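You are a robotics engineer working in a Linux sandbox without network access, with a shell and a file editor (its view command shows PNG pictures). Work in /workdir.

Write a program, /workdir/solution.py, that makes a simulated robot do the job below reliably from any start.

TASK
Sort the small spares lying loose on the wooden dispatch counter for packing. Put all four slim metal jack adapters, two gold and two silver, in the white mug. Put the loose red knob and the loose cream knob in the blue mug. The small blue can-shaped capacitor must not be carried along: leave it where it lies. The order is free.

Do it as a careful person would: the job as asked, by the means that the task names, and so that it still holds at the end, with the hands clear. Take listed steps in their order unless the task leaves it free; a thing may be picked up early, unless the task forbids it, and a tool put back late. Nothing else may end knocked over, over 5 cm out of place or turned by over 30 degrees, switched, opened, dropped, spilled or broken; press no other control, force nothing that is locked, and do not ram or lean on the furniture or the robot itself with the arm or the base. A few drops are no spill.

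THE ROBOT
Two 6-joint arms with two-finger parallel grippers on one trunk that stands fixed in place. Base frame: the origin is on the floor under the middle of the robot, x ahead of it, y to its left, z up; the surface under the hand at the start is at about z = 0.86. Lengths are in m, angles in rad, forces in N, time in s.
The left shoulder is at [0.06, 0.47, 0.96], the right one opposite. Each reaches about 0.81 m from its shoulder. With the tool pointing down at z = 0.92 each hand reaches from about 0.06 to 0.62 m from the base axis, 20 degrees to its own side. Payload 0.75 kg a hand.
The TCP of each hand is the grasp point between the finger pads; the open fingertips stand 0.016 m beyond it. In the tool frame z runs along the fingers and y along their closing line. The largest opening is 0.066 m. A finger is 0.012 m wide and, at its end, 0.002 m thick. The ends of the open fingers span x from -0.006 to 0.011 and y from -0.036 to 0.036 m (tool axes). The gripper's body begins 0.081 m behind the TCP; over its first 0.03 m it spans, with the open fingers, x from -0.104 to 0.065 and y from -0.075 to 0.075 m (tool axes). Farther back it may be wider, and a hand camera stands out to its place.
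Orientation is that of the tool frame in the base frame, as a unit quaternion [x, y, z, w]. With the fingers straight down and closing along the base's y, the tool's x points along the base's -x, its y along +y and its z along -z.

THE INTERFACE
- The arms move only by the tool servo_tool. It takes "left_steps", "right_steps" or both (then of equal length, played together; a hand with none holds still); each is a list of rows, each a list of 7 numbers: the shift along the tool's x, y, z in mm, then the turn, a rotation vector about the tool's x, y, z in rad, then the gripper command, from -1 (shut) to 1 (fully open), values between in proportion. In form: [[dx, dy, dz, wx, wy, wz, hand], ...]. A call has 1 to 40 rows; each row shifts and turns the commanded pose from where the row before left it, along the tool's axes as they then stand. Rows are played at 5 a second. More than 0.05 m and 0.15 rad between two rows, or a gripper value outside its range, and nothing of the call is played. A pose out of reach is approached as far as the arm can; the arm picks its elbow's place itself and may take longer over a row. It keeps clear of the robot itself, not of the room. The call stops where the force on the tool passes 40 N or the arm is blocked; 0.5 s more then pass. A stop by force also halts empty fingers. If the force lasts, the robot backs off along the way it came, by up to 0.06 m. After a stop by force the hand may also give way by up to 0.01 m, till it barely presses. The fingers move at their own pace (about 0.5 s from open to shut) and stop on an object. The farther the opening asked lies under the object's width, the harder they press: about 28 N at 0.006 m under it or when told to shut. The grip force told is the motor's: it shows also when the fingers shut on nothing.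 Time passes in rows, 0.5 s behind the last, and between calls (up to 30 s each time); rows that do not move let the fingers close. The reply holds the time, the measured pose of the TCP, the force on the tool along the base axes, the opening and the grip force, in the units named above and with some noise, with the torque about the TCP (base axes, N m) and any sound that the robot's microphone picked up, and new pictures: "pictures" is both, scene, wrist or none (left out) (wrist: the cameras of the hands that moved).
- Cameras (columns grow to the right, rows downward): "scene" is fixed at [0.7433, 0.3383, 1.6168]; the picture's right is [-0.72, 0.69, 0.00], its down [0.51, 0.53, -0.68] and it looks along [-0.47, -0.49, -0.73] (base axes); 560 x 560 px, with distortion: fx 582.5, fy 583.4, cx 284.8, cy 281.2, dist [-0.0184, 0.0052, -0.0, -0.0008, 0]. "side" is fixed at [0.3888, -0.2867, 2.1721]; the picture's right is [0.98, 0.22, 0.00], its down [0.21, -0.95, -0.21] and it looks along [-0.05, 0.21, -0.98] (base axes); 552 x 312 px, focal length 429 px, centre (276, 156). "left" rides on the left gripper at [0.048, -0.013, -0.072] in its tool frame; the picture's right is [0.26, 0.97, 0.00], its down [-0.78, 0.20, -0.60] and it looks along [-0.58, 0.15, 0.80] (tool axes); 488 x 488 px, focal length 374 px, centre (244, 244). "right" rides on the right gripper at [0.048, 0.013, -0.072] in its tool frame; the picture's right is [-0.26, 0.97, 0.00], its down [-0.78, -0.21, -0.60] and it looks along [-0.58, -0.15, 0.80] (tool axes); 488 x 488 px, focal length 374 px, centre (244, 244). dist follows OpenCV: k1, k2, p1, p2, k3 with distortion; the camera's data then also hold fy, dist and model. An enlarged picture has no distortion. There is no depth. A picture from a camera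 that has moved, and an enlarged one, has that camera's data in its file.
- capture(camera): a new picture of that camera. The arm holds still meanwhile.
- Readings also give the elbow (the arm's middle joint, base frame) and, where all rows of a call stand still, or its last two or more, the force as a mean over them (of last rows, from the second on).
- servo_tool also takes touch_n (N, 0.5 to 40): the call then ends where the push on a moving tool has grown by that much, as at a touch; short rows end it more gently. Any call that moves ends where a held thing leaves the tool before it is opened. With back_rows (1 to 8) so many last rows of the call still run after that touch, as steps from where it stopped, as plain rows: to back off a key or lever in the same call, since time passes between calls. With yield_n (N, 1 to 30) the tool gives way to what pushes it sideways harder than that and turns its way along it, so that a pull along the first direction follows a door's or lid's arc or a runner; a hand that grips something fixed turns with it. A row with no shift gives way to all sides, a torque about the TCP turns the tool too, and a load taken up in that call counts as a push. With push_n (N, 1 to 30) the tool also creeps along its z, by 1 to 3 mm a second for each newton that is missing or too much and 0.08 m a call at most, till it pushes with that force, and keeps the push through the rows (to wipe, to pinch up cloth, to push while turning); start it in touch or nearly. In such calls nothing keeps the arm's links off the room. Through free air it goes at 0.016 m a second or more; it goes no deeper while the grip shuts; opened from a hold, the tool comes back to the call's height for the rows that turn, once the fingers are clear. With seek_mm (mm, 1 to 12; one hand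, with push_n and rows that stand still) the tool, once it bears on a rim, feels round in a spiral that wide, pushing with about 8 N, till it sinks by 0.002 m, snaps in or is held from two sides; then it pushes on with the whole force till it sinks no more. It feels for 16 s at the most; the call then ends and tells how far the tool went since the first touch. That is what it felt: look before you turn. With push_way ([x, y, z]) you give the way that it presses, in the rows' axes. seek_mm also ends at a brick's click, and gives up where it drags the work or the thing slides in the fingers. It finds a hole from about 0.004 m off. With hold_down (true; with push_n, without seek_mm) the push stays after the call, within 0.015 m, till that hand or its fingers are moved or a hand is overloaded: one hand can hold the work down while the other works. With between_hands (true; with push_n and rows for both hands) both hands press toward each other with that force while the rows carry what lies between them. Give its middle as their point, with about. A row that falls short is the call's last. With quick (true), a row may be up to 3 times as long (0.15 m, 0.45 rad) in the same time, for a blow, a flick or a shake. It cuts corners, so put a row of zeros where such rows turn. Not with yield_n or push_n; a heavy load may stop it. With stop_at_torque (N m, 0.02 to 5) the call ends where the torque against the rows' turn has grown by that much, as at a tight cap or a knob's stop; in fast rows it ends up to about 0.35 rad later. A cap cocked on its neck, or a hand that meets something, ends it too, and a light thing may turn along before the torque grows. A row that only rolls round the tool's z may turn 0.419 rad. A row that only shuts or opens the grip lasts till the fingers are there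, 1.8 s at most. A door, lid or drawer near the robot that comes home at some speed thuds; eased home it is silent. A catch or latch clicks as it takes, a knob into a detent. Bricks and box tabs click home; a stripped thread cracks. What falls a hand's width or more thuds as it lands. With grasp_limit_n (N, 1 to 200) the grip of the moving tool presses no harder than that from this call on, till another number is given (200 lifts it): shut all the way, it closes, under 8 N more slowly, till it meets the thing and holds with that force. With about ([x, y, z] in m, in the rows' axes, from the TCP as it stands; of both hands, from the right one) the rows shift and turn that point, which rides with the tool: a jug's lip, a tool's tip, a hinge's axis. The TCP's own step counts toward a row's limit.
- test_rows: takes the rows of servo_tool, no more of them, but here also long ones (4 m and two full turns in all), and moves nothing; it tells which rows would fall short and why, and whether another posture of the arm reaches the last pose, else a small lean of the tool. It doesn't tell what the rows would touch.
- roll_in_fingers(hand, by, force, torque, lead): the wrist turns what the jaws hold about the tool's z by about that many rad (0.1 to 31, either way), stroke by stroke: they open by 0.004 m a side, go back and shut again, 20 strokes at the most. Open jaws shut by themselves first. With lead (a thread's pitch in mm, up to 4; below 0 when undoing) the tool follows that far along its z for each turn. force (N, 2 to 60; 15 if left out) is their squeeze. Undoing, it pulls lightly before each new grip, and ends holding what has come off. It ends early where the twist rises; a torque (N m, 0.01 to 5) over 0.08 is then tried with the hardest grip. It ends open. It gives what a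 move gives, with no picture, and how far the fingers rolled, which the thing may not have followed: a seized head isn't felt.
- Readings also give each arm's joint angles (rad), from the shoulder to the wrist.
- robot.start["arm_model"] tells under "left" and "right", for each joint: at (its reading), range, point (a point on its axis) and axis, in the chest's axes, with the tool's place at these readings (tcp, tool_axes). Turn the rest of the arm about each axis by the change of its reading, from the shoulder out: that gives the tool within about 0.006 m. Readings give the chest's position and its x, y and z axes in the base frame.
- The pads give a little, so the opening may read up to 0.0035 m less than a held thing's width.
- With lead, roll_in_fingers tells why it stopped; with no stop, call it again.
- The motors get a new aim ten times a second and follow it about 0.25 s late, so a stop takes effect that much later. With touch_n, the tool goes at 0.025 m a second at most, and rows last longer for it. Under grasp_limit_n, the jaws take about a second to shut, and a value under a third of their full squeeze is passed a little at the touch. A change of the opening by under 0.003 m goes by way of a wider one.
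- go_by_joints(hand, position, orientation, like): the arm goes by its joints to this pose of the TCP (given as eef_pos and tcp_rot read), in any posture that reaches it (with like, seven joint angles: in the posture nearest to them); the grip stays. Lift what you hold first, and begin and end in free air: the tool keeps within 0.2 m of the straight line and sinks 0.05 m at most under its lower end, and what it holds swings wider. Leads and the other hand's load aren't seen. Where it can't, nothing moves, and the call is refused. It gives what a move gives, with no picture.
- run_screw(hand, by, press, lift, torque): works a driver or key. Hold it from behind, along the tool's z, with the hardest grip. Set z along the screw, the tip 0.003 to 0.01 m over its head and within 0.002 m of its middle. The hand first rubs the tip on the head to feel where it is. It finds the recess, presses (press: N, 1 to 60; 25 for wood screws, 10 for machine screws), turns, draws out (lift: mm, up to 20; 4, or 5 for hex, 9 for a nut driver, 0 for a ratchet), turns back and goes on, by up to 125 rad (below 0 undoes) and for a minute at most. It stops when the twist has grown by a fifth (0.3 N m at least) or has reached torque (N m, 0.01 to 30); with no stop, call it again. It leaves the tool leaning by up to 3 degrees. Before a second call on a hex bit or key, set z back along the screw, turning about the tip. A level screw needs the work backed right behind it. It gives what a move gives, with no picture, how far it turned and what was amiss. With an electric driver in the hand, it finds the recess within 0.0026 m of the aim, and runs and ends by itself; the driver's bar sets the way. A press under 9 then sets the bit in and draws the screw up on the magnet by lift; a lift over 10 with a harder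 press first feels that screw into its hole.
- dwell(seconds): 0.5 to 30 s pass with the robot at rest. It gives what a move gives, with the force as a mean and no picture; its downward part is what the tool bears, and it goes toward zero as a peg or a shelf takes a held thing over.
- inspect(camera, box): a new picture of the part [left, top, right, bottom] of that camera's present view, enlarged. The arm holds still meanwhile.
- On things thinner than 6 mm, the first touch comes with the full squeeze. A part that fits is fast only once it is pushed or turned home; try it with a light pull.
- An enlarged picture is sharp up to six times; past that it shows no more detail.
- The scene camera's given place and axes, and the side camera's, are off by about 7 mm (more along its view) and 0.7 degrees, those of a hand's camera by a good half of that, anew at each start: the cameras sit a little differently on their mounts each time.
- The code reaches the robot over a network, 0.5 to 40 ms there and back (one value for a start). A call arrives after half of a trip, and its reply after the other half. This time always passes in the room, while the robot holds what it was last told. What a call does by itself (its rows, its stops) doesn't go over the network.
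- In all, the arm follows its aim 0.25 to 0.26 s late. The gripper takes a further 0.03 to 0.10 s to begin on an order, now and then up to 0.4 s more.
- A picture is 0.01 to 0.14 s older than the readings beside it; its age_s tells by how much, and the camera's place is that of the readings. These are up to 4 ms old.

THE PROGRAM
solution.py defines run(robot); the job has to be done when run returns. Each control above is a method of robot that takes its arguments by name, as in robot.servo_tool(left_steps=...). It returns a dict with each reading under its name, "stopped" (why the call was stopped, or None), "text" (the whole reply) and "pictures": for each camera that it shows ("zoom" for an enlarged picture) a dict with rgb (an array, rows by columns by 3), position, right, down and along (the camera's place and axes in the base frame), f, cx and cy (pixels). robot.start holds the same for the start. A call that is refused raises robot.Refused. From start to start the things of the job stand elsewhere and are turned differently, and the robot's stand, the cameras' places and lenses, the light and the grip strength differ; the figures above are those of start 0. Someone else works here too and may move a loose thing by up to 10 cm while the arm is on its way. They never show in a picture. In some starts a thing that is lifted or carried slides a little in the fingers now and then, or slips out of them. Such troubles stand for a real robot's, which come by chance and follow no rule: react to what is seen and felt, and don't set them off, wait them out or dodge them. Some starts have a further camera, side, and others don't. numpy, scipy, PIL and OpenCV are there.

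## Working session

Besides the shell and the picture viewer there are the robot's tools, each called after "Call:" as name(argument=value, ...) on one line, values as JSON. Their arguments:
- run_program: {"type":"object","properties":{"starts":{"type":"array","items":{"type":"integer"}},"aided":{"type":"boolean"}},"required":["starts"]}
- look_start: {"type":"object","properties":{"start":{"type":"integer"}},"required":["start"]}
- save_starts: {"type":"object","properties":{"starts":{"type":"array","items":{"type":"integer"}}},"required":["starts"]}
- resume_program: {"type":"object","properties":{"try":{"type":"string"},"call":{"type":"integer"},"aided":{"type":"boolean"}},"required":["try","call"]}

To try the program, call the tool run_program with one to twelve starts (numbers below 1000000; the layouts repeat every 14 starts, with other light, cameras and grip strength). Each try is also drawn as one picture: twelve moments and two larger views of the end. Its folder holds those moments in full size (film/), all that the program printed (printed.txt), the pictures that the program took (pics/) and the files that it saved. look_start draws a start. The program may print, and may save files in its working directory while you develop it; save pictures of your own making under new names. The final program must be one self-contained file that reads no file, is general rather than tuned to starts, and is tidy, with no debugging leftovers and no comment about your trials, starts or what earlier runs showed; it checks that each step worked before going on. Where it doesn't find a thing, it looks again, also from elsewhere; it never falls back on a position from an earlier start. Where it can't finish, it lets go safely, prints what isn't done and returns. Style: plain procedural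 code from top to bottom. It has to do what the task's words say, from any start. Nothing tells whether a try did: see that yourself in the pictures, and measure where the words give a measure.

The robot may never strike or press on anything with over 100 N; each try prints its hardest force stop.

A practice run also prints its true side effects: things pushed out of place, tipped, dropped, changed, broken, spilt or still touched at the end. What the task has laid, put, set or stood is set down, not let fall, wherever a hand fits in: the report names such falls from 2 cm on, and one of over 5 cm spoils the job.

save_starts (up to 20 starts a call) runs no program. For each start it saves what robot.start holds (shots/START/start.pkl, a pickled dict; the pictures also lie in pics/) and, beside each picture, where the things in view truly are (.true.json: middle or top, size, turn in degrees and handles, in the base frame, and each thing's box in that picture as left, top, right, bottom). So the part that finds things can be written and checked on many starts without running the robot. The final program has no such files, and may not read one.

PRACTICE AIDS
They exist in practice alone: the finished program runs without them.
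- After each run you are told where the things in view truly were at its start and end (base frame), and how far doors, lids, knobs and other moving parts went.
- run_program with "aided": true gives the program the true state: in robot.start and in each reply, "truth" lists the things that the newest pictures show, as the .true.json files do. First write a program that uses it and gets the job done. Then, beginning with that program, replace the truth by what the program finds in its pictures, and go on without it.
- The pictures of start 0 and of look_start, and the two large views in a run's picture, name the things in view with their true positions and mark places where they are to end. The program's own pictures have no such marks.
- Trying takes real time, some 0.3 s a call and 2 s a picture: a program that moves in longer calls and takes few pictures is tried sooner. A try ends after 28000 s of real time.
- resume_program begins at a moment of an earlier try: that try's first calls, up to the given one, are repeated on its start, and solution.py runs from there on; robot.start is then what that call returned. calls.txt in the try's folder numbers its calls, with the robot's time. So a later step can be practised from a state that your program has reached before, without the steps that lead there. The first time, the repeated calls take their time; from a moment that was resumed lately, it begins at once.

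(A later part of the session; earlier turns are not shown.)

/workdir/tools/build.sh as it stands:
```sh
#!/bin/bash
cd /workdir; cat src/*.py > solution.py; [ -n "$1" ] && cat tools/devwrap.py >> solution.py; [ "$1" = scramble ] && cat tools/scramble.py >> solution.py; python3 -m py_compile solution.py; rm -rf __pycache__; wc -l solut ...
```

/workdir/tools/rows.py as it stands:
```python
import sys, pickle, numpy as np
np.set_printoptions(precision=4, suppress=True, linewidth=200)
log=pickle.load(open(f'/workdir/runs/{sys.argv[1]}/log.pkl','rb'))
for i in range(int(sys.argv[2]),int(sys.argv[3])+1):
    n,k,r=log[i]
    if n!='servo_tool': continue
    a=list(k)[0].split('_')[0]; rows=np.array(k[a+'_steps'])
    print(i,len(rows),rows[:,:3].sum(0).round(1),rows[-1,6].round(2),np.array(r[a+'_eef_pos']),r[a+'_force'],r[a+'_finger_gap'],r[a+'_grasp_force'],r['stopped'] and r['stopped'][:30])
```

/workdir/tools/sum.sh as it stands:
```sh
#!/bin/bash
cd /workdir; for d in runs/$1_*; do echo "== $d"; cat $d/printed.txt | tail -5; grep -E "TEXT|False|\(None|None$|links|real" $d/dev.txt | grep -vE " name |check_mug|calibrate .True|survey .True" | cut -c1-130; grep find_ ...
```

Call:
run_program(starts=[238,239,240,243,246,247,251,254,260,274])

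```text
start 238: the program ran to its end; ended at 394 s after 200 calls; force stops 0; side effects: none; picture: runs/017_start238/film.png
truly, at the start (base frame, m): jack adapter middle [0.43, -0.134, 0.866], turned -72.0 degrees; mug middle [0.584, -0.12, 0.907], turned 27.0 degrees; jack adapter middle [0.49, -0.082, 0.866], turned 175.0 degrees; jack adapter middle [0.343, -0.263, 0.866], turned -100.0 degrees; jack adapter middle [0.33, -0.041, 0.866], turned 46.0 degrees; spare knob middle [0.459, 0.014, 0.869], turned -90.0 degrees; mug middle [0.58, 0.047, 0.907], turned -45.0 degrees; spare knob middle [0.428, 0.113, 0.869], turned -27.0 degrees; capacitor middle [0.365, 0.083, 0.869], turned 17.0 degrees; rubber stamp middle [0.41, 0.23, 0.896], turned 90.0 degrees; tape box middle [0.43, -0.388, 0.87], turned 94.0 degrees; scale tare button middle [0.584, 0.25, 0.909], slid to -0.0 (shut 0.0, open 0.004); ink pad middle [0.41, 0.37, 0.866], turned 93.0 degrees
truly, at the end (base frame, m): jack adapter middle [0.556, -0.123, 0.877], turned -21.0 degrees; mug middle [0.584, -0.12, 0.907], turned 27.0 degrees; jack adapter middle [0.568, -0.132, 0.873], turned -84.0 degrees; jack adapter middle [0.569, -0.123, 0.882], turned 76.0 degrees; jack adapter middle [0.574, -0.135, 0.886], turned -50.0 degrees; spare knob middle [0.579, 0.045, 0.876], turned -96.0 degrees; mug middle [0.58, 0.047, 0.907], turned -45.0 degrees; spare knob middle [0.555, 0.071, 0.878], turned 167.0 degrees; capacitor middle [0.365, 0.083, 0.869], turned 17.0 degrees; ink pad middle [0.41, 0.37, 0.866], turned 93.0 degrees; tape box middle [0.43, -0.388, 0.87], turned 94.0 degrees; compact disc case middle [0.43, -0.67, 0.865], turned 100.0 degrees; wrapper power switch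 middle [0.537, -0.56, 0.899], turned to -0.0 degrees (shut 0.0, open 38.0); wrapper seal button middle [0.546, -0.62, 0.903], slid to -0.0 (shut 0.0, open 0.004); rubber stamp middle [0.41, 0.23, 0.896], turned 90.0 degrees; top shirt drawer middle [0.509, 0.557, 0.707], slid to 0.0 (shut 0.0, open 0.368)
truly, parts that move: scale tare button slides from 0 (shut) to 4 (open) mm: -0 at the start, -0 to -0 on the way, -0 at the end; wrapper power switch turns from 0 (shut) to 38 (open) degrees: -0 at the start, -0 to -0 on the way, -0 at the end; top label drawer slides from 0 (shut) to 368 (open) mm: 0 at the start, 0 to 0 on the way, 0 at the end; rewinder feed reel turns from 0 (shut) to 360 (open) degrees: 0 at the start, 0 to 0 on the way, 0 at the end; wrapper seal button slides from 0 (shut) to 4 (open) mm: -0 at the start, -0 to -0 on the way, -0 at the end; top shirt drawer slides from 0 (shut) to 368 (open) mm: 0 at the start, 0 to 0 on the way, 0 at the end; rewinder crank turns from 0 (shut) to 360 (open) degrees: 0 at the start, 0 to 0 on the way, 0 at the end; shrink wrapper hood turns from 0 (shut) to 70 (open) degrees: -0 at the start, -0 to -0 on the way, -0 at the end

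start 239: the program ran to its end; ended at 458 s after 235 calls; force stops 0; side effects: none; picture: runs/017_start239/film.png
truly, at the start (base frame, m): jack adapter middle [0.479, -0.24, 0.866], turned -1.0 degrees; mug middle [0.579, -0.242, 0.907], turned 31.0 degrees; jack adapter middle [0.467, -0.321, 0.866], turned -76.0 degrees; jack adapter middle [0.41, -0.247, 0.866], turned 121.0 degrees; jack adapter middle [0.343, -0.184, 0.866], turned 140.0 degrees; spare knob middle [0.377, 0.003, 0.869], turned 51.0 degrees; mug middle [0.556, -0.08, 0.907], turned -45.0 degrees; spare knob middle [0.559, 0.045, 0.869], turned -57.0 degrees; capacitor middle [0.436, -0.086, 0.869], turned 137.0 degrees; ink pad middle [0.41, 0.37, 0.866], turned 93.0 degrees; dispatch card middle [0.41, 0.65, 0.86], turned 90.0 degrees; rubber stamp middle [0.41, 0.23, 0.896], turned 90.0 degrees; tape box middle [0.43, -0.464, 0.87], turned 94.0 degrees
truly, at the end (base frame, m): jack adapter middle [0.568, -0.167, 0.873], turned -65.0 degrees; mug middle [0.588, -0.167, 0.907], turned 35.0 degrees; jack adapter middle [0.563, -0.171, 0.886], turned -32.0 degrees; jack adapter middle [0.573, -0.19, 0.873], turned -88.0 degrees; jack adapter middle [0.577, -0.177, 0.873], turned -74.0 degrees; spare knob middle [0.561, -0.074, 0.876], turned 76.0 degrees; mug middle [0.556, -0.08, 0.907], turned -45.0 degrees; spare knob middle [0.54, -0.059, 0.878], turned 135.0 degrees; capacitor middle [0.436, -0.086, 0.869], turned 137.0 degrees; tape box middle [0.43, -0.464, 0.87], turned 94.0 degrees; ink pad middle [0.41, 0.37, 0.866], turned 93.0 degrees; dispatch card middle [0.41, 0.65, 0.86], turned 90.0 degrees; compact disc case middle [0.43, -0.67, 0.865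], turned 100.0 degrees; wrapper power switch middle [0.537, -0.56, 0.899], turned to -0.0 degrees (shut 0.0, open 38.0); wrapper seal button middle [0.546, -0.62, 0.903], slid to -0.0 (shut 0.0, open 0.004); rubber stamp middle [0.41, 0.23, 0.896], turned 90.0 degrees
truly, parts that move: wrapper power switch turns from 0 (shut) to 38 (open) degrees: -0 at the start, -0 to -0 on the way, -0 at the end; wrapper seal button slides from 0 (shut) to 4 (open) mm: -0 at the start, -0 to -0 on the way, -0 at the end; top label drawer slides from 0 (shut) to 368 (open) mm: 0 at the start, 0 to 0 on the way, 0 at the end; scale tare button slides from 0 (shut) to 4 (open) mm: -0 at the start, -0 to -0 on the way, -0 at the end; rewinder feed reel turns from 0 (shut) to 360 (open) degrees: 0 at the start, 0 to 0 on the way, 0 at the end; rewinder crank turns from 0 (shut) to 360 (open) degrees: 0 at the start, 0 to 0 on the way, 0 at the end; shrink wrapper hood turns from 0 (shut) to 70 (open) degrees: -0 at the start, -0 to -0 on the way, -0 at the end; top shirt drawer slides from 0 (shut) to 368 (open) mm: 0 at the start, 0 to 0 on the way, 0 at the end

start 240: the program ran to its end; ended at 397 s after 209 calls; force stops 0; side effects: none; picture: runs/017_start240/film.png
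truly, at the start (base frame, m): jack adapter middle [0.396, -0.045, 0.866], turned -45.0 degrees; mug middle [0.549, -0.267, 0.907], turned 159.0 degrees; jack adapter middle [0.404, -0.235, 0.866], turned 86.0 degrees; jack adapter middle [0.429, -0.316, 0.866], turned 98.0 degrees; jack adapter middle [0.454, -0.169, 0.866], turned -122.0 degrees; spare knob middle [0.522, -0.14, 0.869], turned 137.0 degrees; mug middle [0.549, 0.058, 0.907], turned -85.0 degrees; spare knob middle [0.473, 0.04, 0.869], turned 172.0 degrees; capacitor middle [0.324, 0.093, 0.869], turned 149.0 degrees; ink pad middle [0.41, 0.37, 0.866], turned 93.0 degrees; tape box middle [0.43, -0.44, 0.87], turned 94.0 degrees; dispatch card middle [0.41, 0.65, 0.86], turned 90.0 degrees; rubber stamp middle [0.41, 0.23, 0.896], turned 90.0 degrees; scale tare button middle [0.584, 0.25, 0.909], slid to -0.0 (shut 0.0, open 0.004); printer print button middle [0.715, 0.635, 0.974], slid to -0.0 (shut 0.0, open 0.004); parcel scale middle [0.71, 0.35, 0.887], turned -90.0 degrees
truly, at the end (base frame, m): jack adapter middle [0.568, -0.28, 0.873], turned -68.0 degrees; mug middle [0.549, -0.267, 0.907], turned 160.0 degrees; jack adapter middle [0.552, -0.269, 0.881], turned -8.0 degrees; jack adapter middle [0.567, -0.262, 0.887], turned -94.0 degrees; jack adapter middle [0.565, -0.268, 0.873], turned 120.0 degrees; spare knob middle [0.538, 0.08, 0.878], turned -103.0 degrees; mug middle [0.549, 0.058, 0.907], turned -85.0 degrees; spare knob middle [0.561, 0.066, 0.876], turned 133.0 degrees; capacitor middle [0.324, 0.093, 0.869], turned 149.0 degrees; tape box middle [0.43, -0.44, 0.87], turned 94.0 degrees; ink pad middle [0.41, 0.37, 0.866], turned 93.0 degrees; dispatch card middle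 [0.41, 0.65, 0.86], turned 90.0 degrees; compact disc case middle [0.43, -0.67, 0.865], turned 100.0 degrees; wrapper power switch middle [0.537, -0.56, 0.899], turned to -0.0 degrees (shut 0.0, open 38.0); wrapper seal button middle [0.546, -0.62, 0.903], slid to -0.0 (shut 0.0, open 0.004); rubber stamp middle [0.41, 0.23, 0.896], turned 90.0 degrees
truly, parts that move: scale tare button slides from 0 (shut) to 4 (open) mm: -0 at the start, -0 to -0 on the way, -0 at the end; printer print button slides from 0 (shut) to 4 (open) mm: -0 at the start, -0 to -0 on the way, -0 at the end; top label drawer slides from 0 (shut) to 368 (open) mm: 0 at the start, 0 to 0 on the way, 0 at the end; rewinder feed reel turns from 0 (shut) to 360 (open) degrees: 0 at the start, 0 to 0 on the way, 0 at the end; top shirt drawer slides from 0 (shut) to 368 (open) mm: 0 at the start, 0 to 0 on the way, 0 at the end; rewinder crank turns from 0 (shut) to 360 (open) degrees: 0 at the start, 0 to 0 on the way, 0 at the end; shrink wrapper hood turns from 0 (shut) to 70 (open) degrees: -0 at the start, -0 to -0 on the way, -0 at the end; mailer cupboard door turns from 0 (shut) to 105 (open) degrees: 0 at the start, 0 to 0 on the way, 0 at the end

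start 243: the program ran to its end; ended at 393 s after 195 calls; force stops 0; side effects: none; picture: runs/017_start243/film.png
truly, at the start (base frame, m): jack adapter middle [0.373, -0.196, 0.866], turned 119.0 degrees; mug middle [0.57, -0.293, 0.907], turned -90.0 degrees; jack adapter middle [0.42, -0.301, 0.866], turned 61.0 degrees; jack adapter middle [0.336, -0.286, 0.866], turned 144.0 degrees; jack adapter middle [0.394, -0.07, 0.866], turned 33.0 degrees; spare knob middle [0.444, -0.157, 0.869], turned -60.0 degrees; mug middle [0.565, 0.031, 0.907], turned 147.0 degrees; spare knob middle [0.424, 0.099, 0.869], turned -147.0 degrees; capacitor middle [0.4, 0.01, 0.869], turned 30.0 degrees; ink pad middle [0.41, 0.37, 0.866], turned 93.0 degrees; tape box middle [0.43, -0.471, 0.87], turned 94.0 degrees; dispatch card middle [0.41, 0.65, 0.86], turned 90.0 degrees; rubber stamp middle [0.41, 0.23, 0.896], turned 90.0 degrees; printer print button middle [0.715, 0.635, 0.974], slid to -0.0 (shut 0.0, open 0.004); parcel scale middle [0.71, 0.35, 0.887], turned -90.0 degrees; rewinder crank middle [0.736, -0.31, 1.015], turned to 0.0 degrees (shut 0.0, open 360.0)
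truly, at the end (base frame, m): jack adapter middle [0.565, -0.286, 0.873], turned -106.0 degrees; mug middle [0.57, -0.293, 0.907], turned -90.0 degrees; jack adapter middle [0.569, -0.275, 0.876], turned -96.0 degrees; jack adapter middle [0.57, -0.263, 0.873], turned -95.0 degrees; jack adapter middle [0.571, -0.288, 0.886], turned 50.0 degrees; spare knob middle [0.576, 0.033, 0.878], turned -89.0 degrees; mug middle [0.565, 0.031, 0.907], turned 147.0 degrees; spare knob middle [0.574, 0.01, 0.876], turned -101.0 degrees; capacitor middle [0.4, 0.01, 0.869], turned 30.0 degrees; tape box middle [0.43, -0.471, 0.87], turned 94.0 degrees; ink pad middle [0.41, 0.37, 0.866], turned 93.0 degrees; compact disc case middle [0.43, -0.67, 0.865], turned 100.0 degrees; wrapper power switch middle [0.537, -0.56, 0.899], turned to -0.0 degrees (shut 0.0, open 38.0); rubber stamp middle [0.41, 0.23, 0.896], turned 90.0 degrees; wrapper seal button middle [0.546, -0.62, 0.903], slid to -0.0 (shut 0.0, open 0.004); scale tare button middle [0.584, 0.25, 0.909], slid to -0.0 (shut 0.0, open 0.004)
truly, parts that move: printer print button slides from 0 (shut) to 4 (open) mm: -0 at the start, -0 to -0 on the way, -0 at the end; rewinder crank turns from 0 (shut) to 360 (open) degrees: 0 at the start, 0 to 0 on the way, 0 at the end; top label drawer slides from 0 (shut) to 368 (open) mm: 0 at the start, 0 to 0 on the way, 0 at the end; top shirt drawer slides from 0 (shut) to 368 (open) mm: 0 at the start, 0 to 0 on the way, 0 at the end; scale tare button slides from 0 (shut) to 4 (open) mm: -0 at the start, -0 to -0 on the way, -0 at the end; rewinder feed reel turns from 0 (shut) to 360 (open) degrees: 0 at the start, 0 to 0 on the way, 0 at the end; shrink wrapper hood turns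 from 0 (shut) to 70 (open) degrees: -0 at the start, -0 to -0 on the way, -0 at the end; mailer cupboard door turns from 0 (shut) to 105 (open) degrees: 0 at the start, 0 to 0 on the way, 0 at the end

start 246: the program ran to its end; ended at 460 s after 236 calls; force stops 0; side effects: none; picture: runs/017_start246/film.png
truly, at the start (base frame, m): jack adapter middle [0.579, -0.041, 0.866], turned 29.0 degrees; mug middle [0.613, -0.168, 0.907], turned -90.0 degrees; jack adapter middle [0.507, -0.125, 0.866], turned 177.0 degrees; jack adapter middle [0.34, -0.114, 0.866], turned -9.0 degrees; jack adapter middle [0.397, -0.013, 0.866], turned -114.0 degrees; spare knob middle [0.486, -0.055, 0.869], turned 163.0 degrees; mug middle [0.613, 0.068, 0.907], turned 90.0 degrees; spare knob middle [0.471, 0.113, 0.869], turned -141.0 degrees; capacitor middle [0.326, 0.14, 0.869], turned 178.0 degrees; rubber stamp middle [0.41, 0.23, 0.896], turned 90.0 degrees; tape box middle [0.473, -0.347, 0.87], turned 94.0 degrees; scale tare button middle [0.584, 0.25, 0.909], slid to -0.0 (shut 0.0, open 0.004); ink pad middle [0.41, 0.37, 0.866], turned 93.0 degrees
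truly, at the end (base frame, m): jack adapter middle [0.602, -0.15, 0.877], turned -159.0 degrees; mug middle [0.613, -0.168, 0.907], turned -90.0 degrees; jack adapter middle [0.614, -0.147, 0.885], turned -104.0 degrees; jack adapter middle [0.616, -0.16, 0.873], turned 119.0 degrees; jack adapter middle [0.609, -0.132, 0.894], turned -127.0 degrees; spare knob middle [0.626, 0.042, 0.876], turned -179.0 degrees; mug middle [0.613, 0.068, 0.907], turned 90.0 degrees; spare knob middle [0.623, 0.067, 0.878], turned -67.0 degrees; capacitor middle [0.326, 0.14, 0.869], turned 178.0 degrees; ink pad middle [0.41, 0.37, 0.866], turned 93.0 degrees; dispatch card middle [0.41, 0.65, 0.86], turned 90.0 degrees; compact disc case middle [0.43, -0.67, 0.865], turned 100.0 degrees; tape box middle [0.473, -0.347, 0.87], turned 94.0 degrees; wrapper power switch middle [0.537, -0.56, 0.899], turned to -0.0 degrees (shut 0.0, open 38.0); wrapper seal button middle [0.546, -0.62, 0.903], slid to -0.0 (shut 0.0, open 0.004); rubber stamp middle [0.41, 0.23, 0.896], turned 90.0 degrees
truly, parts that move: scale tare button slides from 0 (shut) to 4 (open) mm: -0 at the start, -0 to -0 on the way, -0 at the end; top label drawer slides from 0 (shut) to 368 (open) mm: 0 at the start, 0 to 0 on the way, 0 at the end; rewinder feed reel turns from 0 (shut) to 360 (open) degrees: 0 at the start, 0 to 0 on the way, 0 at the end; top shirt drawer slides from 0 (shut) to 368 (open) mm: 0 at the start, 0 to 0 on the way, 0 at the end; rewinder crank turns from 0 (shut) to 360 (open) degrees: 0 at the start, 0 to 0 on the way, 0 at the end; shrink wrapper hood turns from 0 (shut) to 70 (open) degrees: -0 at the start, -0 to -0 on the way, -0 at the end; mailer cupboard door turns from 0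 (shut) to 105 (open) degrees: 0 at the start, 0 to 0 on the way, 0 at the end; wrapper power switch turns from 0 (shut) to 38 (open) degrees: -0 at the start, -0 to -0 on the way, -0 at the end

start 247: the program ran to its end; ended at 391 s after 197 calls; force stops 0; side effects: none; picture: runs/017_start247/film.png
truly, at the start (base frame, m): jack adapter middle [0.397, -0.034, 0.866], turned -2.0 degrees; mug middle [0.572, -0.177, 0.907], turned 121.0 degrees; jack adapter middle [0.47, -0.286, 0.866], turned -101.0 degrees; jack adapter middle [0.338, -0.185, 0.866], turned 92.0 degrees; jack adapter middle [0.383, -0.122, 0.866], turned -152.0 degrees; spare knob middle [0.463, -0.18, 0.869], turned -67.0 degrees; mug middle [0.561, 0.055, 0.907], turned 97.0 degrees; spare knob middle [0.325, -0.037, 0.869], turned -166.0 degrees; capacitor middle [0.375, 0.035, 0.869], turned -45.0 degrees; ink pad middle [0.41, 0.37, 0.866], turned 93.0 degrees; tape box middle [0.43, -0.415, 0.87], turned 94.0 degrees; dispatch card middle [0.41, 0.65, 0.86], turned 90.0 degrees; rubber stamp middle [0.41, 0.23, 0.896], turned 90.0 degrees; scale tare button middle [0.584, 0.25, 0.909], slid to -0.0 (shut 0.0, open 0.004); printer print button middle [0.715, 0.635, 0.974], slid to -0.0 (shut 0.0, open 0.004); parcel scale middle [0.71, 0.35, 0.887], turned -90.0 degrees
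truly, at the end (base frame, m): jack adapter middle [0.575, -0.182, 0.873], turned -65.0 degrees; mug middle [0.572, -0.177, 0.907], turned 121.0 degrees; jack adapter middle [0.578, -0.204, 0.873], turned -97.0 degrees; jack adapter middle [0.583, -0.191, 0.878], turned 109.0 degrees; jack adapter middle [0.607, -0.195, 0.896], turned 168.0 degrees; spare knob middle [0.572, 0.054, 0.876], turned -58.0 degrees; mug middle [0.561, 0.055, 0.907], turned 97.0 degrees; spare knob middle [0.552, 0.048, 0.879], turned -151.0 degrees; capacitor middle [0.375, 0.035, 0.869], turned -45.0 degrees; tape box middle [0.43, -0.415, 0.87], turned 94.0 degrees; ink pad middle [0.41, 0.37, 0.866], turned 93.0 degrees; dispatch card middle [0.41, 0.65, 0.86], turned 90.0 degrees; compact disc case middle [0.43, -0.67, 0.865], turned 100.0 degrees; wrapper power switch middle [0.537, -0.56, 0.899], turned to -0.0 degrees (shut 0.0, open 38.0); wrapper seal button middle [0.546, -0.62, 0.903], slid to -0.0 (shut 0.0, open 0.004); rubber stamp middle [0.41, 0.23, 0.896], turned 90.0 degrees
truly, parts that move: scale tare button slides from 0 (shut) to 4 (open) mm: -0 at the start, -0 to -0 on the way, -0 at the end; printer print button slides from 0 (shut) to 4 (open) mm: -0 at the start, -0 to -0 on the way, -0 at the end; wrapper power switch turns from 0 (shut) to 38 (open) degrees: -0 at the start, -0 to -0 on the way, -0 at the end; wrapper seal button slides from 0 (shut) to 4 (open) mm: -0 at the start, -0 to -0 on the way, -0 at the end; rewinder feed reel turns from 0 (shut) to 360 (open) degrees: 0 at the start, 0 to 0 on the way, 0 at the end; rewinder crank turns from 0 (shut) to 360 (open) degrees: 0 at the start, 0 to 0 on the way, 0 at the end; shrink wrapper hood turns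 from 0 (shut) to 70 (open) degrees: -0 at the start, -0 to -0 on the way, -0 at the end; mailer cupboard door turns from 0 (shut) to 105 (open) degrees: 0 at the start, 0 to 0 on the way, 0 at the end

start 251: the program ran to its end; ended at 383 s after 196 calls; force stops 0; side effects: none; picture: runs/017_start251/film.png
truly, at the start (base frame, m): jack adapter middle [0.366, -0.191, 0.866], turned -87.0 degrees; mug middle [0.583, -0.215, 0.907], turned -51.0 degrees; jack adapter middle [0.533, -0.33, 0.866], turned 31.0 degrees; jack adapter middle [0.425, -0.26, 0.866], turned 86.0 degrees; jack adapter middle [0.383, -0.038, 0.866], turned -137.0 degrees; spare knob middle [0.462, -0.172, 0.869], turned -14.0 degrees; mug middle [0.582, -0.038, 0.907], turned 71.0 degrees; spare knob middle [0.447, 0.112, 0.869], turned 144.0 degrees; capacitor middle [0.396, -0.1, 0.869], turned 87.0 degrees; ink pad middle [0.41, 0.37, 0.866], turned 93.0 degrees; dispatch card middle [0.41, 0.65, 0.86], turned 90.0 degrees; rubber stamp middle [0.41, 0.23, 0.896], turned 90.0 degrees; scale tare button middle [0.584, 0.25, 0.909], slid to -0.0 (shut 0.0, open 0.004); printer print button middle [0.715, 0.635, 0.974], slid to -0.0 (shut 0.0, open 0.004); tape box middle [0.43, -0.468, 0.87], turned 94.0 degrees; parcel scale middle [0.71, 0.35, 0.887], turned -90.0 degrees
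truly, at the end (base frame, m): jack adapter middle [0.572, -0.215, 0.878], turned 111.0 degrees; mug middle [0.583, -0.215, 0.907], turned -51.0 degrees; jack adapter middle [0.573, -0.202, 0.873], turned -100.0 degrees; jack adapter middle [0.57, -0.189, 0.873], turned -88.0 degrees; jack adapter middle [0.585, -0.185, 0.893], turned 114.0 degrees; spare knob middle [0.561, -0.063, 0.876], turned 16.0 degrees; mug middle [0.582, -0.038, 0.907], turned 71.0 degrees; spare knob middle [0.592, -0.059, 0.878], turned 124.0 degrees; capacitor middle [0.396, -0.1, 0.869], turned 87.0 degrees; tape box middle [0.43, -0.468, 0.87], turned 94.0 degrees; ink pad middle [0.41, 0.37, 0.866], turned 93.0 degrees; dispatch card middle [0.41, 0.65, 0.86], turned 90.0 degrees; compact disc case middle [0.43, -0.67, 0.865], turned 100.0 degrees; wrapper power switch middle [0.537, -0.56, 0.899], turned to -0.0 degrees (shut 0.0, open 38.0); wrapper seal button middle [0.546, -0.62, 0.903], slid to -0.0 (shut 0.0, open 0.004); rubber stamp middle [0.41, 0.23, 0.896], turned 90.0 degrees
truly, parts that move: scale tare button slides from 0 (shut) to 4 (open) mm: -0 at the start, -0 to -0 on the way, -0 at the end; printer print button slides from 0 (shut) to 4 (open) mm: -0 at the start, -0 to -0 on the way, -0 at the end; top label drawer slides from 0 (shut) to 368 (open) mm: 0 at the start, 0 to 0 on the way, 0 at the end; rewinder feed reel turns from 0 (shut) to 360 (open) degrees: 0 at the start, 0 to 0 on the way, 0 at the end; rewinder crank turns from 0 (shut) to 360 (open) degrees: 0 at the start, 0 to 0 on the way, 0 at the end; top shirt drawer slides from 0 (shut) to 368 (open) mm: 0 at the start, 0 to 0 on the way, 0 at the end; shrink wrapper hood turns from 0 (shut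) to 70 (open) degrees: -0 at the start, -0 to -0 on the way, -0 at the end; mailer cupboard door turns from 0 (shut) to 105 (open) degrees: 0 at the start, 0 to 0 on the way, 0 at the end

start 254: the program ran to its end; ended at 483 s after 248 calls; force stops 0; side effects: none; picture: runs/017_start254/film.png
truly, at the start (base frame, m): jack adapter middle [0.396, -0.045, 0.866], turned -45.0 degrees; mug middle [0.549, -0.267, 0.907], turned 159.0 degrees; jack adapter middle [0.404, -0.235, 0.866], turned 86.0 degrees; jack adapter middle [0.429, -0.316, 0.866], turned 98.0 degrees; jack adapter middle [0.454, -0.169, 0.866], turned -122.0 degrees; spare knob middle [0.522, -0.14, 0.869], turned 137.0 degrees; mug middle [0.549, 0.058, 0.907], turned -85.0 degrees; spare knob middle [0.473, 0.04, 0.869], turned 172.0 degrees; capacitor middle [0.324, 0.093, 0.869], turned 149.0 degrees; ink pad middle [0.41, 0.37, 0.866], turned 93.0 degrees; tape box middle [0.43, -0.44, 0.87], turned 94.0 degrees; dispatch card middle [0.41, 0.65, 0.86], turned 90.0 degrees; rubber stamp middle [0.41, 0.23, 0.896], turned 90.0 degrees; scale tare button middle [0.584, 0.25, 0.909], slid to -0.0 (shut 0.0, open 0.004)
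truly, at the end (base frame, m): jack adapter middle [0.563, -0.273, 0.873], turned -73.0 degrees; mug middle [0.549, -0.267, 0.907], turned 160.0 degrees; jack adapter middle [0.553, -0.269, 0.88], turned 172.0 degrees; jack adapter middle [0.564, -0.261, 0.888], turned 30.0 degrees; jack adapter middle [0.569, -0.285, 0.873], turned 105.0 degrees; spare knob middle [0.56, 0.078, 0.878], turned 13.0 degrees; mug middle [0.549, 0.058, 0.907], turned -85.0 degrees; spare knob middle [0.538, 0.076, 0.876], turned 136.0 degrees; capacitor middle [0.324, 0.093, 0.869], turned 149.0 degrees; tape box middle [0.43, -0.44, 0.87], turned 94.0 degrees; ink pad middle [0.41, 0.37, 0.866], turned 93.0 degrees; dispatch card middle [0.41, 0.65, 0.86], turned 90.0 degrees; compact disc case middle [0.43, -0.67, 0.865], turned 100.0 degrees; wrapper power switch middle [0.537, -0.56, 0.899], turned to -0.0 degrees (shut 0.0, open 38.0); wrapper seal button middle [0.546, -0.62, 0.903], slid to -0.0 (shut 0.0, open 0.004); rubber stamp middle [0.41, 0.23, 0.896], turned 90.0 degrees
truly, parts that move: scale tare button slides from 0 (shut) to 4 (open) mm: -0 at the start, -0 to -0 on the way, -0 at the end; top label drawer slides from 0 (shut) to 368 (open) mm: 0 at the start, 0 to 0 on the way, 0 at the end; rewinder feed reel turns from 0 (shut) to 360 (open) degrees: 0 at the start, 0 to 0 on the way, 0 at the end; rewinder crank turns from 0 (shut) to 360 (open) degrees: 0 at the start, 0 to 0 on the way, 0 at the end; top shirt drawer slides from 0 (shut) to 368 (open) mm: 0 at the start, 0 to 0 on the way, 0 at the end; shrink wrapper hood turns from 0 (shut) to 70 (open) degrees: -0 at the start, -0 to -0 on the way, -0 at the end; wrapper power switch turns from 0 (shut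) to 38 (open) degrees: -0 at the start, -0 to -0 on the way, -0 at the end; wrapper seal button slides from 0 (shut) to 4 (open) mm: -0 at the start, -0 to -0 on the way, -0 at the end

start 260: the program ran to its end; ended at 477 s after 241 calls; force stops 0; side effects: none; picture: runs/017_start260/film.png
truly, at the start (base frame, m): jack adapter middle [0.579, -0.041, 0.866], turned 29.0 degrees; mug middle [0.613, -0.168, 0.907], turned -90.0 degrees; jack adapter middle [0.507, -0.125, 0.866], turned 177.0 degrees; jack adapter middle [0.34, -0.114, 0.866], turned -9.0 degrees; jack adapter middle [0.397, -0.013, 0.866], turned -114.0 degrees; spare knob middle [0.486, -0.055, 0.869], turned 163.0 degrees; mug middle [0.613, 0.068, 0.907], turned 90.0 degrees; spare knob middle [0.471, 0.113, 0.869], turned -141.0 degrees; capacitor middle [0.326, 0.14, 0.869], turned 178.0 degrees; rubber stamp middle [0.41, 0.23, 0.896], turned 90.0 degrees; tape box middle [0.473, -0.347, 0.87], turned 94.0 degrees; ink pad middle [0.41, 0.37, 0.866], turned 93.0 degrees; scale tare button middle [0.584, 0.25, 0.909], slid to -0.0 (shut 0.0, open 0.004)
truly, at the end (base frame, m): jack adapter middle [0.623, -0.141, 0.879], turned -179.0 degrees; mug middle [0.613, -0.168, 0.907], turned -90.0 degrees; jack adapter middle [0.607, -0.153, 0.881], turned -80.0 degrees; jack adapter middle [0.617, -0.158, 0.873], turned 106.0 degrees; jack adapter middle [0.605, -0.14, 0.886], turned -120.0 degrees; spare knob middle [0.621, 0.043, 0.878], turned 18.0 degrees; mug middle [0.613, 0.068, 0.907], turned 90.0 degrees; spare knob middle [0.592, 0.048, 0.878], turned -96.0 degrees; capacitor middle [0.326, 0.14, 0.869], turned 178.0 degrees; ink pad middle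 [0.41, 0.37, 0.866], turned 93.0 degrees; dispatch card middle [0.41, 0.65, 0.86], turned 90.0 degrees; compact disc case middle [0.43, -0.67, 0.865], turned 100.0 degrees; tape box middle [0.473, -0.347, 0.87], turned 94.0 degrees; wrapper power switch middle [0.537, -0.56, 0.899], turned to -0.0 degrees (shut 0.0, open 38.0); wrapper seal button middle [0.546, -0.62, 0.903], slid to -0.0 (shut 0.0, open 0.004); rubber stamp middle [0.41, 0.23, 0.896], turned 90.0 degrees
truly, parts that move: scale tare button slides from 0 (shut) to 4 (open) mm: -0 at the start, -0 to -0 on the way, -0 at the end; top label drawer slides from 0 (shut) to 368 (open) mm: 0 at the start, 0 to 0 on the way, 0 at the end; rewinder feed reel turns from 0 (shut) to 360 (open) degrees: 0 at the start, 0 to 0 on the way, 0 at the end; rewinder crank turns from 0 (shut) to 360 (open) degrees: 0 at the start, 0 to 0 on the way, 0 at the end; top shirt drawer slides from 0 (shut) to 368 (open) mm: 0 at the start, 0 to 0 on the way, 0 at the end; shrink wrapper hood turns from 0 (shut) to 70 (open) degrees: -0 at the start, -0 to -0 on the way, -0 at the end; wrapper power switch turns from 0 (shut) to 38 (open) degrees: -0 at the start, -0 to -0 on the way, -0 at the end; wrapper seal button slides from 0 (shut) to 4 (open) mm: -0 at the start, -0 to -0 on the way, -0 at the end

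start 274: the program ran to its end; ended at 465 s after 235 calls; force stops 0; side effects: none; picture: runs/017_start274/film.png
truly, at the start (base frame, m): jack adapter middle [0.579, -0.041, 0.866], turned 29.0 degrees; mug middle [0.613, -0.168, 0.907], turned -90.0 degrees; jack adapter middle [0.507, -0.125, 0.866], turned 177.0 degrees; jack adapter middle [0.34, -0.114, 0.866], turned -9.0 degrees; jack adapter middle [0.397, -0.013, 0.866], turned -114.0 degrees; spare knob middle [0.486, -0.055, 0.869], turned 163.0 degrees; mug middle [0.613, 0.068, 0.907], turned 90.0 degrees; spare knob middle [0.471, 0.113, 0.869], turned -141.0 degrees; capacitor middle [0.326, 0.14, 0.869], turned 178.0 degrees; rubber stamp middle [0.41, 0.23, 0.896], turned 90.0 degrees; tape box middle [0.473, -0.347, 0.87], turned 94.0 degrees; ink pad middle [0.41, 0.37, 0.866], turned 93.0 degrees; scale tare button middle [0.584, 0.25, 0.909], slid to -0.0 (shut 0.0, open 0.004)
truly, at the end (base frame, m): jack adapter middle [0.609, -0.149, 0.873], turned -34.0 degrees; mug middle [0.613, -0.168, 0.907], turned -90.0 degrees; jack adapter middle [0.612, -0.164, 0.88], turned 105.0 degrees; jack adapter middle [0.617, -0.148, 0.88], turned -101.0 degrees; jack adapter middle [0.613, -0.135, 0.885], turned -63.0 degrees; spare knob middle [0.621, 0.051, 0.876], turned -175.0 degrees; mug middle [0.613, 0.068, 0.907], turned 90.0 degrees; spare knob middle [0.598, 0.035, 0.878], turned -4.0 degrees; capacitor middle [0.326, 0.14, 0.869], turned 178.0 degrees; ink pad middle [0.41, 0.37, 0.866], turned 93.0 degrees; dispatch card middle [0.41, 0.65, 0.86], turned 90.0 degrees; compact disc case middle [0.43, -0.67, 0.865], turned 100.0 degrees; tape box middle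 [0.473, -0.347, 0.87], turned 94.0 degrees; wrapper power switch middle [0.537, -0.56, 0.899], turned to -0.0 degrees (shut 0.0, open 38.0); wrapper seal button middle [0.546, -0.62, 0.903], slid to -0.0 (shut 0.0, open 0.004); rubber stamp middle [0.41, 0.23, 0.896], turned 90.0 degrees
truly, parts that move: scale tare button slides from 0 (shut) to 4 (open) mm: -0 at the start, -0 to -0 on the way, -0 at the end; top label drawer slides from 0 (shut) to 368 (open) mm: 0 at the start, 0 to 0 on the way, 0 at the end; rewinder feed reel turns from 0 (shut) to 360 (open) degrees: 0 at the start, 0 to 0 on the way, 0 at the end; rewinder crank turns from 0 (shut) to 360 (open) degrees: 0 at the start, 0 to 0 on the way, 0 at the end; top shirt drawer slides from 0 (shut) to 368 (open) mm: 0 at the start, 0 to 0 on the way, 0 at the end; shrink wrapper hood turns from 0 (shut) to 70 (open) degrees: -0 at the start, -0 to -0 on the way, -0 at the end; wrapper power switch turns from 0 (shut) to 38 (open) degrees: -0 at the start, -0 to -0 on the way, -0 at the end; wrapper seal button slides from 0 (shut) to 4 (open) mm: -0 at the start, -0 to -0 on the way, -0 at the end
```

```bash
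cd /workdir; tools/sum.sh 017; for s in 239 246 254 260 274; do echo == $s; grep -E "find_spares|find_mugs" runs/017_start$s/dev.txt | cut -c1-230; done; timeout 250 python3 tools/t_knob.py 017 | tail -14
```

```text
== runs/017_start238
[30 t=59.5] calibrate links 75 marks 3655 miss 0.22
[200 t=394.5] real 899 cpu 38
adapter(326,-33,-45)0.64 | mug 0.54 0.56 | chg 0.281 0.309 
== runs/017_start239
[30 t=58.0] calibrate links 79 marks 3796 miss 0.30
[235 t=458.1] real 1015 cpu 37
adapter(634,-174,130)0.48 | mug 0.45 0.49 | chg 0.303 0.413 
== runs/017_start240
[30 t=58.6] calibrate links 84 marks 4043 miss 0.27
[120 t=228.0] plan_move knob(534,-140,0)0.75 right grasp [ 7  3 25] release None
[209 t=397.1] real 912 cpu 34
adapter(427,-320,10)0.63 | mug 0.5 0.74 | chg 0.116 0.423 
== runs/017_start243
[30 t=58.1] calibrate links 82 marks 3944 miss 0.27
[195 t=393.4] real 926 cpu 31
| mug 0.71 0.72 | chg 0.414 0.497 
== runs/017_start246
[30 t=58.5] calibrate links 80 marks 4117 miss 0.22
[151 t=279.3] still_there False
[154 t=283.9] pick_up (False, 0.0383)
[236 t=460.4] real 1085 cpu 45
| mug 0.59 0.61 | chg 0.405 0.412 
== runs/017_start247
[30 t=58.7] calibrate links 80 marks 3877 miss 0.25
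[197 t=391.1] real 898 cpu 37
knob(330,-34,0)0.63 | mug 0.43 0.59 | chg 0.385 0.412 
== runs/017_start251
[30 t=58.5] calibrate links 82 marks 3891 miss 0.29
[196 t=383.2] real 910 cpu 34
| mug 0.49 0.72 | chg 0.31 0.316 
== runs/017_start254
[30 t=58.5] calibrate links 82 marks 4033 miss 0.27
[120 t=226.8] plan_move knob(534,-140,0)0.73 right grasp [ 7  3 25] release None
[123 t=237.4] still_there False
[125 t=240.9] pick_up (False, 0.0376)
[155 t=301.8] plan_move knob(472,-184,0)0.73 right grasp [  0   0 -54] release None
[248 t=482.9] real 1090 cpu 44
adapter(428,-321,10)0.68 adapter(427,-321,10)0.69 | mug 0.49 0.57 | chg 0.284 0.389 
== runs/017_start260
[30 t=58.5] calibrate links 81 marks 4121 miss 0.22
[104 t=210.5] still_there False
[107 t=214.8] pick_up (False, 0.0379)
[241 t=477.2] real 1074 cpu 49
| mug 0.49 0.6 | chg 0.316 0.357 
== runs/017_start274
[30 t=59.2] calibrate links 81 marks 4176 miss 0.21
[66 t=129.8] pick_up (False, 0.0261)
[235 t=464.6] real 1073 cpu 44
adapter(669,-227,59)0.48 | mug 0.5 0.6 | chg 0.391 0.417 
== 239
[30 t=58.0] find_mugs {'blue': ([537.0, -67.0], -42), 'white': ([557.0, -251.0], 30)}
[30 t=58.0] find_spares adapter(390,-255,29)0.84 knob(371,4,0)0.81 knob(553,45,0)0.81 adapter(473,-319,-165)0.77 adapter(472,-224,-90)0.76 adapter(327,-195,50)0.73
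[63 t=136.8] find_mugs {'blue': ([537.0, -67.0], -42), 'white': ([567.0, -178.0], 72)}
[63 t=136.8] find_spares knob(371,3,0)0.86 adapter(390,-255,29)0.83 adapter(472,-225,-90)0.83 adapter(326,-196,50)0.82 knob(553,46,0)0.81 adapter(473,-319,-165)0.73
[234 t=449.8] find_mugs {'blue': ([537.0, -67.0], -42), 'white': ([567.0, -178.0], 72)}
[234 t=449.8] find_spares adapter(634,-174,130)0.48
== 246
[30 t=58.5] find_mugs {'blue': ([612.0, 47.0], 87), 'white': ([611.0, -153.0], -93)}
[30 t=58.5] find_spares adapter(342,-102,-100)0.89 adapter(571,-32,-59)0.89 adapter(505,-144,85)0.86 adapter(411,-23,155)0.82 knob(485,-58,0)0.81 knob(470,110,0)0.77
[183 t=339.4] find_mugs {'blue': ([612.0, 46.0], 84), 'white': ([611.0, -153.0], -93)}
[183 t=339.4] find_spares knob(426,149,0)0.77
[235 t=452.0] find_mugs {'blue': ([612.0, 47.0], 87), 'white': ([611.0, -153.0], -93)}
[235 t=452.0] find_spares 
== 254
[30 t=58.5] find_mugs {'blue': ([559.0, 77.0], -81), 'white': ([578.0, -272.0], 159)}
[30 t=58.5] find_spares adapter(420,-35,-135)0.89 adapter(480,-179,145)0.84 knob(485,40,0)0.83 adapter(403,-235,-5)0.80 knob(534,-140,0)0.73 adapter(428,-321,10)0.68
[155 t=301.8] find_mugs {'blue': ([559.0, 77.0], -81), 'white': ([578.0, -272.0], 159)}
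[155 t=301.8] find_spares knob(472,-184,0)0.73 adapter(427,-321,10)0.69
[247 t=474.7] find_mugs {'blue': ([559.0, 77.0], -81), 'white': ([578.0, -272.0], 156)}
[247 t=474.7] find_spares 
== 260
[30 t=58.5] find_mugs {'blue': ([612.0, 46.0], 87), 'white': ([611.0, -154.0], -93)}
[30 t=58.5] find_spares adapter(342,-103,-100)0.89 adapter(571,-33,-59)0.89 adapter(505,-144,85)0.83 knob(485,-58,0)0.81 adapter(410,-23,155)0.78 knob(470,110,0)0.76
[136 t=271.2] find_mugs {'blue': ([612.0, 46.0], 87), 'white': ([611.0, -154.0], -93)}
[136 t=271.2] find_spares knob(413,-78,0)0.82 adapter(410,-23,155)0.80 knob(470,110,0)0.75
[240 t=469.0] find_mugs {'blue': ([612.0, 46.0], 87), 'white': ([610.0, -153.0], -93)}
[240 t=469.0] find_spares 
== 274
[30 t=59.2] find_mugs {'blue': ([612.0, 46.0], 87), 'white': ([611.0, -154.0], -87)}
[30 t=59.2] find_spares adapter(571,-33,-59)0.90 adapter(342,-104,-100)0.90 adapter(505,-145,85)0.84 knob(485,-59,0)0.81 adapter(411,-24,155)0.79 knob(470,109,0)0.78 adapter(669,-227,59)0.48
[96 t=190.8] find_mugs {'blue': ([613.0, 46.0], 87), 'white': ([611.0, -154.0], -93)}
[96 t=190.8] find_spares adapter(339,-191,-100)0.83 adapter(505,-145,85)0.83 adapter(411,-24,155)0.82 knob(485,-59,0)0.81 knob(470,109,0)0.78
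[234 t=456.1] find_mugs {'blue': ([613.0, 46.0], 87), 'white': ([611.0, -154.0], -93)}
[234 t=456.1] find_spares 
  2   0 |   6.6  -4.7 |   6.9   5.3 | -0.6  0.6 |  17.7  17.7 True put_in True 017_start251
  2   0 |   7.7  -4.1 |   8.1   5.9 | -1.1 -0.5 |  18.4  18.4 True put_in True 017_start243
  2   1 |   7.0  -5.6 |   7.4   4.4 | -0.8 -0.1 |  18.5  18.5 True put_in True 017_start246
  3   0 |   6.8  -5.1 |   7.4   4.9 |  0.1  0.5 |  18.2  18.2 True put_in True 017_start247
  4   0 |   7.8  -4.4 |   8.5   5.6 | -1.0 -0.3 |  18.5  18.5 True put_in True 017_start239
  8   0 |   7.3  -4.5 |   8.7   5.4 | -0.5  0.8 |  18.0  18.0 True set_down True 017_start240
 17   1 |   5.2  -2.8 |   8.0   6.8 |  0.0  0.1 |  18.4  18.4 True put_in True 017_start240
 17   0 |   5.1  -2.2 |   8.0   7.4 | -0.1  0.7 |  18.7  18.7 True put_in True 017_start254
 17   0 |   5.8  -3.3 |   8.8   6.2 | -0.5  0.2 |  19.0  19.0 True put_in True 017_start238
 23   0 |   5.2  -3.6 |   9.2   5.6 | -0.0  0.1 |  18.6  18.6 True put_in True 017_start260
 25   0 |   5.6  -2.7 |   9.8   6.4 |  0.0  0.2 |  18.8  18.8 True put_in True 017_start239
 32   0 |   7.2  -1.6 |  12.4   6.9 | -0.4 -0.1 |  18.4  18.4 True put_in True 017_start274
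 32   0 |   5.8  -2.5 |  11.2   6.0 | -0.3  0.7 |  18.2  18.2 True put_in True 017_start246
 39   1 |   4.9  -1.8 |  11.2   6.0 |  0.2  1.1 |  18.5  18.5 True put_in True 017_start251
```

```bash
cd /workdir && cat > tools/t_moved.py <<'E'
import glob,re,numpy as np
for f in sorted(glob.glob('runs/01[0-9]_*/dev.txt')):
    t=open(f).read()
    if 'SCRAMBLED' in t: continue
    L=t.split('\n'); cur=None; prev=None; st=None; fail=None
    for l in L:
        if 'find_spares' in l:
            sp=[(k,int(x),int(y),int(a)) for k,x,y,a in re.findall(r'(\w+)\((-?\d+),(-?\d+),(-?\d+)\)0\.[6-9]',l)]
            if fail and prev:
                new=[s for s in sp if all(np.hypot(s[1]-p[1],s[2]-p[2])>6 for p in prev)]
                for s in new:
                    d=np.array(s[1:3])-fail[0][1:3]
                    print(f.split('/')[1],fail,'->',s,'dist %.0f dir-axis %.0f'%(np.hypot(*d),(np.degrees(np.arctan2(d[1],d[0]))-fail[0][3]+180)%360-180))
            prev=sp; fail=None
        m=re.search(r'plan_move (\w+)\((-?\d+),(-?\d+),(-?\d+)',l)
        if m: cur=(m[1],int(m[2]),int(m[3]),int(m[4])); st=None
        m=re.search(r'still_there (\w+)',l)
        if m: st=m[1]
        if 'left the tool' in l: st='slip'
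        if 'pick_up (False' in l: fail=(cur,st)
E
python3 tools/t_moved.py; python3 tools/rows.py 017_start274 56 67 | cut -c1-200; sed -n 55,66p runs/017_start274/calls.txt
```

```text
010_start74 (('silver', 339, -258, 100), 'False') -> ('silver', 390, -327, 100) dist 86 dir-axis -154
010_start97 (('gold', 384, -185, -175), 'False') -> ('gold', 405, -255, -165) dist 73 dir-axis 102
010_start98 (('gold', 363, -265, 170), 'slip') -> ('gold', 360, -280, 160) dist 15 dir-axis 89
014_start149 (('adapter', 331, -183, 0), 'False') -> ('adapter', 354, -118, -5) dist 69 dir-axis 71
014_start162 (('adapter', 412, -22, 155), 'False') -> ('adapter', 408, -98, 175) dist 76 dir-axis 112
014_start190 (('adapter', 412, -23, 155), 'False') -> ('adapter', 363, -61, 175) dist 62 dir-axis 63
014_start190 (('knob', 377, -122, 0), 'True') -> ('knob', 415, -190, 0) dist 78 dir-axis -61
014_start190 (('knob', 415, -190, 0), 'True') -> ('knob', 445, -240, 0) dist 58 dir-axis -59
015_start211 (('adapter', 474, -224, -90), 'slip') -> ('adapter', 508, -225, -90) dist 34 dir-axis 88
015_start213 (('knob', 446, -197, 0), 'True') -> ('knob', 384, -256, 0) dist 86 dir-axis -136
015_start219 (('adapter', 395, -133, 115), 'False') -> ('adapter', 464, -96, 110) dist 78 dir-axis -87
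016_start220 (('adapter', 422, 12, 130), 'True') -> ('adapter', 374, 97, 130) dist 98 dir-axis -11
016_start225 (('knob', 371, 3, 0), 'False') -> ('knob', 429, 42, 0) dist 70 dir-axis 34
016_start231 (('adapter', 373, -40, 70), 'False') -> ('adapter', 401, 8, 70) dist 56 dir-axis -10
016_start232 (('knob', 485, -59, 0), 'slip') -> ('knob', 567, -69, 0) dist 83 dir-axis -7
017_start246 (('knob', 470, 110, 0), 'False') -> ('knob', 426, 149, 0) dist 59 dir-axis 138
017_start254 (('knob', 534, -140, 0), 'False') -> ('knob', 472, -184, 0) dist 76 dir-axis -145
017_start260 (('knob', 485, -58, 0), 'False') -> ('knob', 413, -78, 0) dist 75 dir-axis -164
017_start274 (('adapter', 342, -104, -100), 'True') -> ('adapter', 339, -191, -100) dist 87 dir-axis 8
56 6 [3.4 4.2 4.5] 1.0 [ 0.6131 -0.1501  1.0207] [-18.8, -7.9, -4.5] 0.0658 0.2 None
58 33 [158.5 -32.4  -9.4] -0.21 [ 0.3438 -0.0937  0.9964] [9.1, 10.2, 0.0] 0.0259 0.0 None
59 9 [ 5.5  1.1 98.7] -0.21 [ 0.34   -0.0949  0.9138] [1.5, 1.5, 6.1] 0.0259 0.0 None
61 3 [ 2.1 -1.1 20. ] -0.21 [ 0.3398 -0.0951  0.895 ] [0.9, 1.8, 5.7] 0.0259 0.0 None
62 2 [ 1.8 -1.4 15.4] -0.21 [ 0.3417 -0.0962  0.8806] [0.7, 2.0, 6.9] 0.0259 0.0 None
63 1 [0.5 0.5 4.6] -0.21 [ 0.3419 -0.0962  0.8755] [-0.6, -0.3, 8.7] 0.0259 0.1 None
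64 4 [0. 0. 0.] -1.0 [ 0.3376 -0.0949  0.8752] [-2.2, 3.3, 12.3] 0.0 20.5 None
65 4 [0. 0. 0.] -0.21 [ 0.3401 -0.0955  0.8757] [2.0, -0.3, -0.5] 0.0258 0.1 None
66 10 [  -8.2    0.1 -146.1] -0.21 [ 0.3406 -0.0945  1.0007] [0.0, -0.7, -6.7] 0.0261 0.0 None
67 21 [ 309.7 -195.5  -46.7] -0.21 [ 0.2757 -0.4987  1.0403] [8.0, -2.4, 1.9] 0.0261 0.1 None
55 107.3 s servo_tool
56 109.0 s servo_tool
57 109.1 s capture
58 118.5 s servo_tool
59 120.8 s servo_tool
60 120.8 s capture
61 122.0 s servo_tool
62 122.9 s servo_tool
63 123.7 s servo_tool
64 125.2 s servo_tool
65 127.1 s servo_tool
66 129.8 s servo_tool
```

```bash
cd /workdir && cat > solution.py <<'E'
def run(robot):
    r = robot.capture(camera="right")
    r2 = robot.capture(camera="scene")
    for t in r.get("truth", []) + r2.get("truth", []):
        if "adapter" in t["name"]:
            print(t["centre"], t["yaw"])
    r = robot.servo_tool(right_steps=[[0, 0, 0, 0, 0, 0, -1]] * 4, pictures="both")
    print(r["right_finger_gap"])
    for t in r.get("truth", []):
        if "adapter" in t["name"]:
            print(t["centre"], t["yaw"])
E
```

```text
(no output)
```

Call:
resume_program(try="017_start274", call=63, aided=true)

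```text
start 274: the program ran to its end; ended at 125 s after 3 calls; force stops 0; side effects: none; picture: runs/018_start274/film.png
truly, at the start (base frame, m): jack adapter middle [0.579, -0.041, 0.866], turned 29.0 degrees; mug middle [0.613, -0.168, 0.907], turned -90.0 degrees; jack adapter middle [0.507, -0.125, 0.866], turned 177.0 degrees; jack adapter middle [0.34, -0.114, 0.866], turned -9.0 degrees; jack adapter middle [0.397, -0.013, 0.866], turned -114.0 degrees; spare knob middle [0.486, -0.055, 0.869], turned 163.0 degrees; mug middle [0.613, 0.068, 0.907], turned 90.0 degrees; spare knob middle [0.471, 0.113, 0.869], turned -141.0 degrees; capacitor middle [0.326, 0.14, 0.869], turned 178.0 degrees; rubber stamp middle [0.41, 0.23, 0.896], turned 90.0 degrees; tape box middle [0.473, -0.347, 0.87], turned 94.0 degrees; ink pad middle [0.41, 0.37, 0.866], turned 93.0 degrees; scale tare button middle [0.584, 0.25, 0.909], slid to -0.0 (shut 0.0, open 0.004)
truly, at the end (base frame, m): jack adapter middle [0.613, -0.152, 0.873], turned -55.0 degrees; mug middle [0.613, -0.168, 0.907], turned -90.0 degrees; jack adapter middle [0.507, -0.125, 0.866], turned 177.0 degrees; jack adapter middle [0.337, -0.203, 0.866], turned -8.0 degrees; jack adapter middle [0.397, -0.013, 0.866], turned -114.0 degrees; spare knob middle [0.486, -0.055, 0.869], turned 163.0 degrees; mug middle [0.613, 0.068, 0.907], turned 90.0 degrees; spare knob middle [0.471, 0.113, 0.869], turned -141.0 degrees; capacitor middle [0.326, 0.14, 0.869], turned 178.0 degrees; ink pad middle [0.41, 0.37, 0.866], turned 93.0 degrees; dispatch card middle [0.41, 0.65, 0.86], turned 90.0 degrees; tape box middle [0.473, -0.347, 0.87], turned 94.0 degrees; rubber stamp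 middle [0.41, 0.23, 0.896], turned 90.0 degrees; top shirt drawer middle [0.509, 0.557, 0.707], slid to 0.0 (shut 0.0, open 0.368); mailer cupboard door middle [0.339, -0.049, 0.461], turned to 0.0 degrees (shut 0.0, open 105.0); scale tare button middle [0.584, 0.25, 0.909], slid to -0.0 (shut 0.0, open 0.004)
truly, parts that move: scale tare button slides from 0 (shut) to 4 (open) mm: -0 at the start, -0 to -0 on the way, -0 at the end; top label drawer slides from 0 (shut) to 368 (open) mm: 0 at the start, 0 to 0 on the way, 0 at the end; rewinder feed reel turns from 0 (shut) to 360 (open) degrees: 0 at the start, 0 to 0 on the way, 0 at the end; top shirt drawer slides from 0 (shut) to 368 (open) mm: 0 at the start, 0 to 0 on the way, 0 at the end; rewinder crank turns from 0 (shut) to 360 (open) degrees: 0 at the start, 0 to 0 on the way, 0 at the end; shrink wrapper hood turns from 0 (shut) to 70 (open) degrees: -0 at the start, -0 to -0 on the way, -0 at the end; mailer cupboard door turns from 0 (shut) to 105 (open) degrees: 0 at the start, 0 to 0 on the way, 0 at the end
[0.613, -0.152, 0.873] -55.0
[0.507, -0.125, 0.866] 177.0
[0.337, -0.203, 0.866] -8.0
[0.397, -0.013, 0.866] -114.0
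[0.613, -0.152, 0.873] -55.0
[0.507, -0.125, 0.866] 177.0
[0.337, -0.203, 0.866] -8.0
[0.397, -0.013, 0.866] -114.0
0.0
[0.613, -0.152, 0.873] -55.0
[0.507, -0.125, 0.866] 177.0
[0.337, -0.203, 0.866] -8.0
[0.397, -0.013, 0.866] -114.0
```

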